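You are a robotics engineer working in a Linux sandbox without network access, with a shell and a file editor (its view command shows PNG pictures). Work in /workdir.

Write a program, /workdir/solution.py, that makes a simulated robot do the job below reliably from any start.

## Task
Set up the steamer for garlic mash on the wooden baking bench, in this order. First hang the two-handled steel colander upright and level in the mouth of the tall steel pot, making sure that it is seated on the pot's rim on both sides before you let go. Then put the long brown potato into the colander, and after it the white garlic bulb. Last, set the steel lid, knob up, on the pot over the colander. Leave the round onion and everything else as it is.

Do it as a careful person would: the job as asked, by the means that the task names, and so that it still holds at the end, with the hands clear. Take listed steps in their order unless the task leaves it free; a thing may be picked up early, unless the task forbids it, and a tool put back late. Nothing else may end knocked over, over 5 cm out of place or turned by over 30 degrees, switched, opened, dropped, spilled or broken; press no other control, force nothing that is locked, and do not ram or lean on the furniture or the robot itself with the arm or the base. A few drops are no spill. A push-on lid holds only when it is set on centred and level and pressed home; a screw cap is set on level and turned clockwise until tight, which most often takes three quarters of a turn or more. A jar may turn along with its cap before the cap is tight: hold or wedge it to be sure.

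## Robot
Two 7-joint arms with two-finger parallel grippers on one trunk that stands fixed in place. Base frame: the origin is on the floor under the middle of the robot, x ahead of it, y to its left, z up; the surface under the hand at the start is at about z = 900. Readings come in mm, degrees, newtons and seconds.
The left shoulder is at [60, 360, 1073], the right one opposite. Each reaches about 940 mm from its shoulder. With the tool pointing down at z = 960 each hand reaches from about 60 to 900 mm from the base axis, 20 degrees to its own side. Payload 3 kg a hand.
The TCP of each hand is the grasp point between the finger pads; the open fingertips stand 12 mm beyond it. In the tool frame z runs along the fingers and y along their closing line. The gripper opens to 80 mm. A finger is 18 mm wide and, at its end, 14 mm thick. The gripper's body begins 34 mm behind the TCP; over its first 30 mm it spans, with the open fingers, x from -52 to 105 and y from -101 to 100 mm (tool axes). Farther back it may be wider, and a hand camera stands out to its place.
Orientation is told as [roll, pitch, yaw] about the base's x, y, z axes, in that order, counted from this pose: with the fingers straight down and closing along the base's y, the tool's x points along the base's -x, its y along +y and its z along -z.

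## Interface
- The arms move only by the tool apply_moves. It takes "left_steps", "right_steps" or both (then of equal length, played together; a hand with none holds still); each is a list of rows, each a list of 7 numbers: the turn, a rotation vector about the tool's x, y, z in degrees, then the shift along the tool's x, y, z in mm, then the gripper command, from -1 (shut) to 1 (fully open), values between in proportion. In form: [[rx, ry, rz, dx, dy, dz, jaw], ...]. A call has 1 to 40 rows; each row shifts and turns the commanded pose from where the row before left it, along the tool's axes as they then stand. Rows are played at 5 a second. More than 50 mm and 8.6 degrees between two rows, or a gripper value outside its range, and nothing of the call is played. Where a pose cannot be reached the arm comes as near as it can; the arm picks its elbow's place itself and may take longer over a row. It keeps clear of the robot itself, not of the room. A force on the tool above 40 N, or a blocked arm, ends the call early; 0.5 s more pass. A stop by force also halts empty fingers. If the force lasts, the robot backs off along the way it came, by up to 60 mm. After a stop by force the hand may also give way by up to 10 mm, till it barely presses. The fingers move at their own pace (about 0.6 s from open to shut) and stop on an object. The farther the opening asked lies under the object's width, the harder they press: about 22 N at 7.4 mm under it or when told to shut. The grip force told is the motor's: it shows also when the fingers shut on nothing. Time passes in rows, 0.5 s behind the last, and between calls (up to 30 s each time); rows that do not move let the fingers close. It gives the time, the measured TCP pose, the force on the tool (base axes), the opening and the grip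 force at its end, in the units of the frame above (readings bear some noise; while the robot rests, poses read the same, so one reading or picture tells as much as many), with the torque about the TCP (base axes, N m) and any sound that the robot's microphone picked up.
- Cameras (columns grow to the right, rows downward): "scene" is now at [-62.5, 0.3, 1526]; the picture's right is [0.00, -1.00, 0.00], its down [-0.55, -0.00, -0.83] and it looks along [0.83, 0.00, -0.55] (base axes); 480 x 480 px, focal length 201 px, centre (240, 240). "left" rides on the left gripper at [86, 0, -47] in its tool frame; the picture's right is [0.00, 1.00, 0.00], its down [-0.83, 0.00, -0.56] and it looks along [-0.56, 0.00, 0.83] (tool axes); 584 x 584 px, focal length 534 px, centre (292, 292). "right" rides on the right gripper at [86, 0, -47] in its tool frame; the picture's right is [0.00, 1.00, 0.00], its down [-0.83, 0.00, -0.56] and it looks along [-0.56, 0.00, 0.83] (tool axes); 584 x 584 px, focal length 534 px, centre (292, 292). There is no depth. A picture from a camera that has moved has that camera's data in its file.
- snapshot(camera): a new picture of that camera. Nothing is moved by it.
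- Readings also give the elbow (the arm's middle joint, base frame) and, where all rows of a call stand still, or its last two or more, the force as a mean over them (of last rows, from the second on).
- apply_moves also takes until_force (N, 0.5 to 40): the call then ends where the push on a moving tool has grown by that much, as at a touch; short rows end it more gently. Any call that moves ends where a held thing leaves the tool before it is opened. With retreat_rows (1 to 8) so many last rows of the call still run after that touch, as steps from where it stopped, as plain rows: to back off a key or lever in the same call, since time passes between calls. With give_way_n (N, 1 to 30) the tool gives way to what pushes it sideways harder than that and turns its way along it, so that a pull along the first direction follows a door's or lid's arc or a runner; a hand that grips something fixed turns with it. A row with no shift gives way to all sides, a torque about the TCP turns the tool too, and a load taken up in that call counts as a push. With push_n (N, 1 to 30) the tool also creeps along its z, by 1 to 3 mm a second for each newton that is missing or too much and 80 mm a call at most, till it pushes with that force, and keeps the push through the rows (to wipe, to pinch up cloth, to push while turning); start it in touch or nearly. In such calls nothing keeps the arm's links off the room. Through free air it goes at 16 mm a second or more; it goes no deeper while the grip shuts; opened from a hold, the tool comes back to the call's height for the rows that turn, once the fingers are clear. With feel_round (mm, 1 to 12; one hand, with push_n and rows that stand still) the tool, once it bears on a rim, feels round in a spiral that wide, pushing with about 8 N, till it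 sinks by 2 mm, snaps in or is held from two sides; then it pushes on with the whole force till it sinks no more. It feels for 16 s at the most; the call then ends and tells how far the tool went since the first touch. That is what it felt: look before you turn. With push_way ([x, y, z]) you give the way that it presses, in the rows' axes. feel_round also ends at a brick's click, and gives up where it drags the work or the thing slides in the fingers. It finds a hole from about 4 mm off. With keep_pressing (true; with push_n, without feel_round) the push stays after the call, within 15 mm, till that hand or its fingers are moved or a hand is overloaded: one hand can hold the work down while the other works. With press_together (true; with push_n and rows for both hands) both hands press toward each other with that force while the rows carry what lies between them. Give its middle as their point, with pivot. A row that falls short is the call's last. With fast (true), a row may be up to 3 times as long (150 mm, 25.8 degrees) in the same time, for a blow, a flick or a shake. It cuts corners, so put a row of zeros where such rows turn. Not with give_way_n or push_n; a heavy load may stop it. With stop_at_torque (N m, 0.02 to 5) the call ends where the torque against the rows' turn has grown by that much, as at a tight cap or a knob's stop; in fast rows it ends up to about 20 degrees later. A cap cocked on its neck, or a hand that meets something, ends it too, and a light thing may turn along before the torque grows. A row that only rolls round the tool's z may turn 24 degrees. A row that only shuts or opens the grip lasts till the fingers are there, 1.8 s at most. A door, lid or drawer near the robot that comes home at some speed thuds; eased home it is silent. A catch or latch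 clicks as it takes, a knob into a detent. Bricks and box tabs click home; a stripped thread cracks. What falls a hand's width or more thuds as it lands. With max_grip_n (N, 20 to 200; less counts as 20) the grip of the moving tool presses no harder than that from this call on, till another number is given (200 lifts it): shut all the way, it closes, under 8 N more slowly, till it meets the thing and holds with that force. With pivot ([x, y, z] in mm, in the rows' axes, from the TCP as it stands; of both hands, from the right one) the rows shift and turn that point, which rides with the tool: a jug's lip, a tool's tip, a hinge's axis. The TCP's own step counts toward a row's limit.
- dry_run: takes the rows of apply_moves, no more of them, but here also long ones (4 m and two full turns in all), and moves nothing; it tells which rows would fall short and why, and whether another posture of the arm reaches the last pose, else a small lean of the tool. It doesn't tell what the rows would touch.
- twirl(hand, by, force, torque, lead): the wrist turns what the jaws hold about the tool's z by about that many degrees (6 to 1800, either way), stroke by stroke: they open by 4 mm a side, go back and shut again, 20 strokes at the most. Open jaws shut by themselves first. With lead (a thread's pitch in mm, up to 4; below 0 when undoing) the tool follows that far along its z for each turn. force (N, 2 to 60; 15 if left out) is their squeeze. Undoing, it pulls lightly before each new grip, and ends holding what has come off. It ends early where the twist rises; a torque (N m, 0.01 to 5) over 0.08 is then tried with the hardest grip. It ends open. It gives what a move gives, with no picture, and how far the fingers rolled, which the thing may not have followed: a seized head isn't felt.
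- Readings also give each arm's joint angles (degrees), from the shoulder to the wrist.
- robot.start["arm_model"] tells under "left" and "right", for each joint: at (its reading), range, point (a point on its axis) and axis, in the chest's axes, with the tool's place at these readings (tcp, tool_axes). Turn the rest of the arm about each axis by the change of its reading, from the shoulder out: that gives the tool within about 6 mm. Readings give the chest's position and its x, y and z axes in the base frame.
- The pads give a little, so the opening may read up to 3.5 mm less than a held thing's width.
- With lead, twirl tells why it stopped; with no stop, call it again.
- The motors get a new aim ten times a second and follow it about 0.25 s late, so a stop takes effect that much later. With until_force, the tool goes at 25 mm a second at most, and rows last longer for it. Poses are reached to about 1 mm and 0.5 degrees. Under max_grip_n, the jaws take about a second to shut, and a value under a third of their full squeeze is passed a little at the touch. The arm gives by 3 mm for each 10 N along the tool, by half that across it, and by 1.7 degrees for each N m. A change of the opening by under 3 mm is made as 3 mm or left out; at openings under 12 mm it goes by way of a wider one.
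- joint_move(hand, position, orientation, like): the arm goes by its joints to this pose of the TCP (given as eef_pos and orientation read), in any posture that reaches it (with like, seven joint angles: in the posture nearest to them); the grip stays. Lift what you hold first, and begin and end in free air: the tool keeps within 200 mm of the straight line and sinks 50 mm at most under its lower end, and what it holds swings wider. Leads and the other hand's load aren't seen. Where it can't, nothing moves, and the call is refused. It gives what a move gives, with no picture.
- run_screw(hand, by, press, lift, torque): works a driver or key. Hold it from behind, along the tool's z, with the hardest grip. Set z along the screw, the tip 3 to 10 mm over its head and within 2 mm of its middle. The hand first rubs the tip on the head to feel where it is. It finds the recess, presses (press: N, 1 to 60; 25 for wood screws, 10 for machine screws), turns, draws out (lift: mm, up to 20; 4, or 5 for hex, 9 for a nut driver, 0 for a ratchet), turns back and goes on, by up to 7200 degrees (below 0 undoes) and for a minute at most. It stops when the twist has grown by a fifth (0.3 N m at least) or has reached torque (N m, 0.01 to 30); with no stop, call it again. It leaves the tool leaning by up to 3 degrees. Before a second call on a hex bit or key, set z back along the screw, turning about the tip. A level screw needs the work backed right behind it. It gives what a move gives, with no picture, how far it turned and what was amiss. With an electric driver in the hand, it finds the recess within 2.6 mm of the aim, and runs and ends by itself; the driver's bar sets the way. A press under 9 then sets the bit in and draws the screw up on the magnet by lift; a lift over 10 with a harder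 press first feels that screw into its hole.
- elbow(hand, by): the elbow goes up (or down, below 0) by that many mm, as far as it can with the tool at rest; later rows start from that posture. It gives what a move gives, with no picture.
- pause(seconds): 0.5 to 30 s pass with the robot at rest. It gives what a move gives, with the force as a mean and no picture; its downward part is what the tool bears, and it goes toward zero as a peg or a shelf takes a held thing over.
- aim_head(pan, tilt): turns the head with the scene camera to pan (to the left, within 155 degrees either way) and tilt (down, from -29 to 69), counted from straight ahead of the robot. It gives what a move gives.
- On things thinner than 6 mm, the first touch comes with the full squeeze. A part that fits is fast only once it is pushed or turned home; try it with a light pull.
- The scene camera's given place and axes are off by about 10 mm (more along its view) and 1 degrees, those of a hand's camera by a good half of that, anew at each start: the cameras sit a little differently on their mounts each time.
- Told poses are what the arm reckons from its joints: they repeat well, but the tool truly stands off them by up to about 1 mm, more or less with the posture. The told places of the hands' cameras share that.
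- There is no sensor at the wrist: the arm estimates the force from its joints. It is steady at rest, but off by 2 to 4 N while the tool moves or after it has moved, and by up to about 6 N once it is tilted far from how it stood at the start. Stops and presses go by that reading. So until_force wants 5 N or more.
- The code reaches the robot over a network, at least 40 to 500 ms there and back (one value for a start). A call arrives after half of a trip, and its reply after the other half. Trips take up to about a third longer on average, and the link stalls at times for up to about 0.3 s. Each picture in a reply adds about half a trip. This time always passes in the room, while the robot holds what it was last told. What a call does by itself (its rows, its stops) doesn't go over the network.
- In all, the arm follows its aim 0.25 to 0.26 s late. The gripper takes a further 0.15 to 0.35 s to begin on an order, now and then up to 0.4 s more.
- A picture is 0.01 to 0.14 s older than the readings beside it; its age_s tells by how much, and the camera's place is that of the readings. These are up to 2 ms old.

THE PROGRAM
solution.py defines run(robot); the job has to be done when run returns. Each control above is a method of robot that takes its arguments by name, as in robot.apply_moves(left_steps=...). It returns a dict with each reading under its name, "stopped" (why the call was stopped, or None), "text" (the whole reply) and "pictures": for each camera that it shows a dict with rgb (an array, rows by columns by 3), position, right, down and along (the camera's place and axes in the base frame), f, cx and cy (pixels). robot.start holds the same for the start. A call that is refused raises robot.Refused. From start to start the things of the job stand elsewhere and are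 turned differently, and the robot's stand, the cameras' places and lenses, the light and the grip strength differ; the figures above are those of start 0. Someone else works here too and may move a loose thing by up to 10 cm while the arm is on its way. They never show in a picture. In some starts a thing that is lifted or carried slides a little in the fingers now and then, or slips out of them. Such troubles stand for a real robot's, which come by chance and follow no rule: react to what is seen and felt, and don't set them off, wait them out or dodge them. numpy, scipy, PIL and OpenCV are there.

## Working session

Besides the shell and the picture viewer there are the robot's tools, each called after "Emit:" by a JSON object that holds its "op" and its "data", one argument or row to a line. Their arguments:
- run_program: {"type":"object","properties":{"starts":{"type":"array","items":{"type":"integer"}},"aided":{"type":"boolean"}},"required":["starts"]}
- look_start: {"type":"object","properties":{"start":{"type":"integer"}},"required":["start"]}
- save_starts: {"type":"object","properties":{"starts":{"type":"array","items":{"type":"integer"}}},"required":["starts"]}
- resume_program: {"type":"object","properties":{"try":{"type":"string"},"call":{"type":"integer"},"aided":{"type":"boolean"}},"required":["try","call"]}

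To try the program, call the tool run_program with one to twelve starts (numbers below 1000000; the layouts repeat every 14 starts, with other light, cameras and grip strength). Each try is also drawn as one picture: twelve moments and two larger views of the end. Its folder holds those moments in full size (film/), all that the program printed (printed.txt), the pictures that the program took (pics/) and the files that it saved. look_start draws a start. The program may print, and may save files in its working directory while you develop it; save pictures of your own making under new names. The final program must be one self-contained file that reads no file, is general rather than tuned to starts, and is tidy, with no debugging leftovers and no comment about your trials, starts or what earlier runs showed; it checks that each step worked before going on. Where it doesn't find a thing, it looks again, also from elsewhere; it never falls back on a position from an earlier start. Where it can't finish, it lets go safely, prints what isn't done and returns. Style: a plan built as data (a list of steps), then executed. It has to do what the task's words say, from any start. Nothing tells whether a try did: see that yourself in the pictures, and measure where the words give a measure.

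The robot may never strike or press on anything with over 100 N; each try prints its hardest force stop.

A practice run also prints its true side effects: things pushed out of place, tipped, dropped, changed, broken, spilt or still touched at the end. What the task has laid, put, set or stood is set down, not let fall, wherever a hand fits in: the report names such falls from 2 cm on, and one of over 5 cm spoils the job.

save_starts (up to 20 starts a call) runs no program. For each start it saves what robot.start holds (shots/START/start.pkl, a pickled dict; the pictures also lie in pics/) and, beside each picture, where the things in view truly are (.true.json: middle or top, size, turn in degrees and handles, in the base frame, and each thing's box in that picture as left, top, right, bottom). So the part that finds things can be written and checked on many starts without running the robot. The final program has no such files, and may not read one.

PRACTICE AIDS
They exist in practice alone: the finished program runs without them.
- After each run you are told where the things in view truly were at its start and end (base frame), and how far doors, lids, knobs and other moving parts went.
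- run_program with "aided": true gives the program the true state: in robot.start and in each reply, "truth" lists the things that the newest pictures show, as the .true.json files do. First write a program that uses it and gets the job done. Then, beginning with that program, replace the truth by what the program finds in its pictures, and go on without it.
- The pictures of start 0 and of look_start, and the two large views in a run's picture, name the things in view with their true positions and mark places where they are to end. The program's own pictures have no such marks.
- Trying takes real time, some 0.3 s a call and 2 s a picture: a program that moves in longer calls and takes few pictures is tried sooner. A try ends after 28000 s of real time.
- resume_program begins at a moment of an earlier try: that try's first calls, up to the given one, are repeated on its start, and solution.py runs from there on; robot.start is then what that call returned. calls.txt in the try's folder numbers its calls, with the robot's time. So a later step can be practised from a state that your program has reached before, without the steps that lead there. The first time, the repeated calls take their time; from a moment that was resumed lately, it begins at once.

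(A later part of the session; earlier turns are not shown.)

Emit:
{"op": "run_program", "data": {
  "starts": [70,71,72,73,77,78,81,82],
  "aided": true
}}

```text
start 70: the program ran to its end; ended at 337 s after 139 calls; force stops 0; side effects: none; picture: runs/013_start70/film.png
truly, at the start (base frame, mm): colander middle [550.0, 280.0, 962.0], turned 0.0 degrees; stock pot middle [680.0, 0.0, 973.0], turned 0.0 degrees; potato middle [441.0, -99.0, 926.0], turned 15.0 degrees; garlic bulb middle [472.0, 29.0, 920.0], turned -58.0 degrees; stock pot lid middle [516.0, -318.0, 930.0], turned -87.0 degrees
truly, at the end (base frame, mm): colander middle [681.0, 1.0, 994.0], turned 80.0 degrees; stock pot middle [680.0, 0.0, 973.0], turned 0.0 degrees; stock pot lid middle [681.0, 0.0, 1086.0], turned -87.0 degrees; popcorn kernel cup middle [700.0, -370.0, 938.0], turned -90.0 degrees; batter jug middle [763.0, 428.0, 960.0], turned -160.0 degrees; fish oil capsule middle [674.0, -519.0, 908.0], turned -95.0 degrees
truly, parts that move: morning pill organizer sunday lid turns from 0 (shut) to 110 (open) degrees: -0 at the start, -0 to -0 on the way, -0 at the end; morning pill organizer monday lid turns from 0 (shut) to 110 (open) degrees: -0 at the start, -0 to -0 on the way, -0 at the end; bench left top drawer slides from 0 (shut) to 450 (open) mm: 0 at the start, 0 to 0 on the way, 0 at the end; waffle iron lid turns from 0 (shut) to 105 (open) degrees: -0 at the start, -0 to -0 on the way, -0 at the end; bench middle drawer slides from 0 (shut) to 450 (open) mm: 0 at the start, 0 to 0 on the way, 0 at the end; citrus press lever turns from -75 (shut) to 8 (open) degrees: -75 at the start, -75 to -75 on the way, -75 at the end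; waffle iron power switch turns from -12 (shut) to 12 (open) degrees: -12 at the start, -12 to -12 on the way, -12 at the end; coffee mill crank turns from 0 (shut) to 360 (open) degrees: -0 at the start, -0 to -0 on the way, -0 at the end
shoved garlic
The steamer is set up.
cpu 27

start 71: the program ran to its end; ended at 389 s after 147 calls; force stops 0; side effects: none; picture: runs/013_start71/film.png
truly, at the start (base frame, mm): colander middle [600.0, 230.0, 962.0], turned 0.0 degrees; stock pot middle [730.0, -50.0, 973.0], turned 0.0 degrees; potato middle [481.0, -154.0, 926.0], turned 122.0 degrees; garlic bulb middle [521.0, -31.0, 920.0], turned -103.0 degrees; stock pot lid middle [551.0, -484.0, 930.0], turned 86.0 degrees; popcorn kernel cup middle [750.0, -420.0, 938.0], turned -90.0 degrees
truly, at the end (base frame, mm): colander middle [728.0, -47.0, 994.0], turned -101.0 degrees; stock pot middle [728.0, -47.0, 973.0], turned -2.0 degrees; stock pot lid middle [729.0, -46.0, 1086.0], turned 87.0 degrees
truly, parts that move: morning pill organizer sunday lid turns from 0 (shut) to 110 (open) degrees: -0 at the start, -0 to -0 on the way, -0 at the end; morning pill organizer monday lid turns from 0 (shut) to 110 (open) degrees: -0 at the start, -0 to -0 on the way, -0 at the end; morning pill organizer tuesday lid turns from 0 (shut) to 110 (open) degrees: -0 at the start, -0 to -0 on the way, -0 at the end; morning pill organizer wednesday lid turns from 0 (shut) to 110 (open) degrees: -0 at the start, -0 to -0 on the way, -0 at the end; morning pill organizer thursday lid turns from 0 (shut) to 110 (open) degrees: -0 at the start, -0 to -0 on the way, -0 at the end; citrus press lever turns from -75 (shut) to 8 (open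) degrees: -75 at the start, -75 to -75 on the way, -75 at the end; waffle iron power switch turns from -12 (shut) to 12 (open) degrees: -12 at the start, -12 to -12 on the way, -12 at the end; waffle iron lid turns from 0 (shut) to 105 (open) degrees: -0 at the start, -0 to -0 on the way, -0 at the end
shoved garlic
put the garlic into the colander: the right hand cannot get at the garlic
The steamer is set up.
cpu 29

start 72: the program ran to its end; ended at 482 s after 180 calls; force stops 0; side effects: none; picture: runs/013_start72/film.png
truly, at the start (base frame, mm): colander middle [550.0, 230.0, 962.0], turned 0.0 degrees; stock pot middle [694.0, -64.0, 973.0], turned -8.0 degrees; potato middle [469.0, -165.0, 926.0], turned 102.0 degrees; garlic bulb middle [469.0, -38.0, 920.0], turned 46.0 degrees; stock pot lid middle [501.0, -382.0, 930.0], turned -95.0 degrees
truly, at the end (base frame, mm): colander middle [696.0, -65.0, 994.0], turned -88.0 degrees; stock pot middle [694.0, -67.0, 973.0], turned -6.0 degrees; stock pot lid middle [696.0, -65.0, 1086.0], turned -94.0 degrees; popcorn kernel cup middle [700.0, -420.0, 938.0], turned -90.0 degrees; batter jug middle [763.0, 378.0, 960.0], turned -160.0 degrees
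truly, parts that move: morning pill organizer sunday lid turns from 0 (shut) to 110 (open) degrees: -0 at the start, -0 to -0 on the way, -0 at the end; morning pill organizer monday lid turns from 0 (shut) to 110 (open) degrees: -0 at the start, -0 to -0 on the way, -0 at the end; bench left top drawer slides from 0 (shut) to 450 (open) mm: 0 at the start, 0 to 0 on the way, 0 at the end; bench middle drawer slides from 0 (shut) to 450 (open) mm: 0 at the start, 0 to 0 on the way, 0 at the end; citrus press lever turns from -75 (shut) to 8 (open) degrees: -75 at the start, -75 to -75 on the way, -75 at the end; nutcracker lever turns from -75 (shut) to 8 (open) degrees: -75 at the start, -75 to -75 on the way, -75 at the end; coffee mill crank turns from 0 (shut) to 360 (open) degrees: -0 at the start, -0 to -0 on the way, -0 at the end; coffee mill drawer slides from 0 (shut) to 85 (open) mm: -0 at the start, -0 to -0 on the way, -0 at the end
shoved potato
put the potato into the colander: the right hand cannot get at the potato
put the potato into the colander: the right hand cannot get at the potato
put the potato into the colander: the right hand cannot get at the potato
put the potato into the colander: a hand met something on its way in
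The steamer is set up.
cpu 35

start 73: the program ran to its end; ended at 340 s after 138 calls; force stops 0; side effects: none; picture: runs/013_start73/film.png
truly, at the start (base frame, mm): colander middle [600.0, 230.0, 962.0], turned 0.0 degrees; stock pot middle [730.0, -50.0, 973.0], turned 0.0 degrees; potato middle [681.0, -234.0, 926.0], turned 5.0 degrees; garlic bulb middle [453.0, 63.0, 920.0], turned 41.0 degrees; stock pot lid middle [538.0, -463.0, 930.0], turned 171.0 degrees
truly, at the end (base frame, mm): colander middle [732.0, -49.0, 994.0], turned 80.0 degrees; stock pot middle [730.0, -50.0, 973.0], turned 0.0 degrees; stock pot lid middle [732.0, -47.0, 1086.0], turned 171.0 degrees
truly, parts that move: morning pill organizer sunday lid turns from 0 (shut) to 110 (open) degrees: -0 at the start, -0 to -0 on the way, -0 at the end; morning pill organizer monday lid turns from 0 (shut) to 110 (open) degrees: -0 at the start, -0 to -0 on the way, -0 at the end; morning pill organizer tuesday lid turns from 0 (shut) to 110 (open) degrees: -0 at the start, -0 to -0 on the way, -0 at the end; morning pill organizer wednesday lid turns from 0 (shut) to 110 (open) degrees: -0 at the start, -0 to -0 on the way, -0 at the end; bench left top drawer slides from 0 (shut) to 450 (open) mm: 0 at the start, 0 to 0 on the way, 0 at the end; waffle iron lid turns from 0 (shut) to 105 (open) degrees: -0 at the start, -0 to -0 on the way, -0 at the end; bench middle drawer slides from 0 (shut) to 450 (open) mm: 0 at the start, 0 to 0 on the way, 0 at the end; waffle iron power switch turns from -12 (shut) to 12 (open) degrees: -12 at the start, -12 to -12 on the way, -12 at the end
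hang the colander in the pot: the colander is not seen where it was
The steamer is set up.
cpu 20

start 77: the program ran to its end; ended at 437 s after 154 calls; force stops 0; side effects: none; picture: runs/013_start77/film.png
truly, at the start (base frame, mm): colander middle [650.0, 280.0, 962.0], turned 0.0 degrees; stock pot middle [780.0, 0.0, 973.0], turned 0.0 degrees; potato middle [510.0, -53.0, 926.0], turned -73.0 degrees; garlic bulb middle [543.0, 54.0, 920.0], turned 89.0 degrees; stock pot lid middle [614.0, -418.0, 930.0], turned 92.0 degrees
truly, at the end (base frame, mm): colander middle [779.0, -1.0, 994.0], turned 92.0 degrees; stock pot middle [778.0, -3.0, 973.0], turned 2.0 degrees; stock pot lid middle [778.0, -2.0, 1086.0], turned 91.0 degrees
truly, parts that move: morning pill organizer sunday lid turns from 0 (shut) to 110 (open) degrees: -0 at the start, -0 to -0 on the way, -0 at the end; morning pill organizer monday lid turns from 0 (shut) to 110 (open) degrees: -0 at the start, -0 to -0 on the way, -0 at the end; morning pill organizer tuesday lid turns from 0 (shut) to 110 (open) degrees: -0 at the start, -0 to -0 on the way, -0 at the end; morning pill organizer wednesday lid turns from 0 (shut) to 110 (open) degrees: -0 at the start, -0 to -0 on the way, -0 at the end; waffle iron power switch turns from -12 (shut) to 12 (open) degrees: -12 at the start, -12 to -12 on the way, -12 at the end; bench left top drawer slides from 0 (shut) to 450 (open) mm: 0 at the start, 0 to 0 on the way, 0 at the end; bench middle drawer slides from 0 (shut) to 450 (open) mm: 0 at the start, 0 to 0 on the way, 0 at the end; citrus press lever turns from -75 (shut) to 8 (open) degrees: -75 at the start, -75 to -75 on the way, -75 at the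 end
shoved garlic
put the garlic into the colander: the left hand cannot get at the garlic
The steamer is set up.
cpu 24

start 78: the program ran to its end; ended at 350 s after 137 calls; force stops 0; side effects: none; picture: runs/013_start78/film.png
truly, at the start (base frame, mm): colander middle [550.0, 230.0, 962.0], turned 0.0 degrees; stock pot middle [680.0, -50.0, 973.0], turned 0.0 degrees; potato middle [433.0, -153.0, 926.0], turned -73.0 degrees; garlic bulb middle [454.0, -42.0, 920.0], turned 94.0 degrees; stock pot lid middle [481.0, -478.0, 930.0], turned 91.0 degrees
truly, at the end (base frame, mm): colander middle [678.0, -51.0, 994.0], turned 80.0 degrees; stock pot middle [680.0, -50.0, 973.0], turned 0.0 degrees; stock pot lid middle [677.0, -53.0, 1086.0], turned 89.0 degrees; popcorn kernel cup middle [700.0, -420.0, 938.0], turned -90.0 degrees; batter jug middle [763.0, 378.0, 960.0], turned -160.0 degrees
truly, parts that move: morning pill organizer sunday lid turns from 0 (shut) to 110 (open) degrees: -0 at the start, -0 to -0 on the way, -0 at the end; morning pill organizer monday lid turns from 0 (shut) to 110 (open) degrees: -0 at the start, -0 to -0 on the way, -0 at the end; morning pill organizer tuesday lid turns from 0 (shut) to 110 (open) degrees: -0 at the start, -0 to -0 on the way, -0 at the end; morning pill organizer wednesday lid turns from 0 (shut) to 110 (open) degrees: -0 at the start, -0 to -0 on the way, -0 at the end; citrus press lever turns from -75 (shut) to 8 (open) degrees: -75 at the start, -75 to -75 on the way, -75 at the end; bench left top drawer slides from 0 (shut) to 450 (open) mm: 0 at the start, 0 to 0 on the way, 0 at the end; bench middle drawer slides from 0 (shut) to 450 (open) mm: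 0 at the start, 0 to 0 on the way, 0 at the end; waffle iron power switch turns from -12 (shut) to 12 (open) degrees: -12 at the start, -12 to -12 on the way, -12 at the end
shoved garlic
The steamer is set up.
cpu 26

start 81: the program ran to its end; ended at 359 s after 137 calls; force stops 0; side effects: none; picture: runs/013_start81/film.png
truly, at the start (base frame, mm): colander middle [550.0, 230.0, 962.0], turned 0.0 degrees; stock pot middle [680.0, -50.0, 973.0], turned 0.0 degrees; potato middle [452.0, -66.0, 926.0], turned 130.0 degrees; garlic bulb middle [409.0, 34.0, 920.0], turned 87.0 degrees; stock pot lid middle [511.0, -345.0, 930.0], turned -87.0 degrees
truly, at the end (base frame, mm): colander middle [679.0, -49.0, 994.0], turned 90.0 degrees; stock pot middle [680.0, -50.0, 973.0], turned 0.0 degrees; stock pot lid middle [680.0, -48.0, 1086.0], turned -87.0 degrees; popcorn kernel cup middle [700.0, -420.0, 938.0], turned -90.0 degrees; batter jug middle [763.0, 378.0, 960.0], turned -160.0 degrees
truly, parts that move: morning pill organizer sunday lid turns from 0 (shut) to 110 (open) degrees: -0 at the start, -0 to -0 on the way, -0 at the end; bench left top drawer slides from 0 (shut) to 450 (open) mm: 0 at the start, 0 to 0 on the way, 0 at the end; bench middle drawer slides from 0 (shut) to 450 (open) mm: 0 at the start, 0 to 0 on the way, 0 at the end; citrus press lever turns from -75 (shut) to 8 (open) degrees: -75 at the start, -75 to -75 on the way, -75 at the end; nutcracker lever turns from -75 (shut) to 8 (open) degrees: -75 at the start, -75 to -75 on the way, -75 at the end
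shoved potato
The steamer is set up.
cpu 21

start 82: the program ran to its end; ended at 418 s after 146 calls; force stops 0; side effects: none; picture: runs/013_start82/film.png
truly, at the start (base frame, mm): colander middle [543.0, 317.0, 962.0], turned -94.0 degrees; stock pot middle [730.0, -50.0, 973.0], turned 0.0 degrees; potato middle [481.0, -90.0, 926.0], turned 167.0 degrees; garlic bulb middle [474.0, 30.0, 920.0], turned 8.0 degrees; stock pot lid middle [580.0, -350.0, 930.0], turned -90.0 degrees
truly, at the end (base frame, mm): colander middle [731.0, -50.0, 994.0], turned -90.0 degrees; stock pot middle [730.0, -50.0, 973.0], turned 0.0 degrees; stock pot lid middle [731.0, -51.0, 1086.0], turned -90.0 degrees
truly, parts that move: morning pill organizer sunday lid turns from 0 (shut) to 110 (open) degrees: -0 at the start, -0 to -0 on the way, -0 at the end; morning pill organizer monday lid turns from 0 (shut) to 110 (open) degrees: -0 at the start, -0 to -0 on the way, -0 at the end; bench left top drawer slides from 0 (shut) to 450 (open) mm: 0 at the start, 0 to 0 on the way, 0 at the end; bench middle drawer slides from 0 (shut) to 450 (open) mm: 0 at the start, 0 to 0 on the way, 0 at the end; waffle iron power switch turns from -12 (shut) to 12 (open) degrees: -12 at the start, -12 to -12 on the way, -12 at the end; citrus press lever turns from -75 (shut) to 8 (open) degrees: -75 at the start, -75 to -75 on the way, -75 at the end; nutcracker lever turns from -75 (shut) to 8 (open) degrees: -75 at the start, -75 to -75 on the way, -75 at the end; coffee mill crank turns from 0 (shut) to 360 (open) degrees: -0 at the start, -0 to -0 on the way, -0 at the end
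shoved potato
put the potato into the colander: the right hand cannot get at the potato
put the garlic into the colander: the garlic is not seen where it was
The steamer is set up.
cpu 25
```

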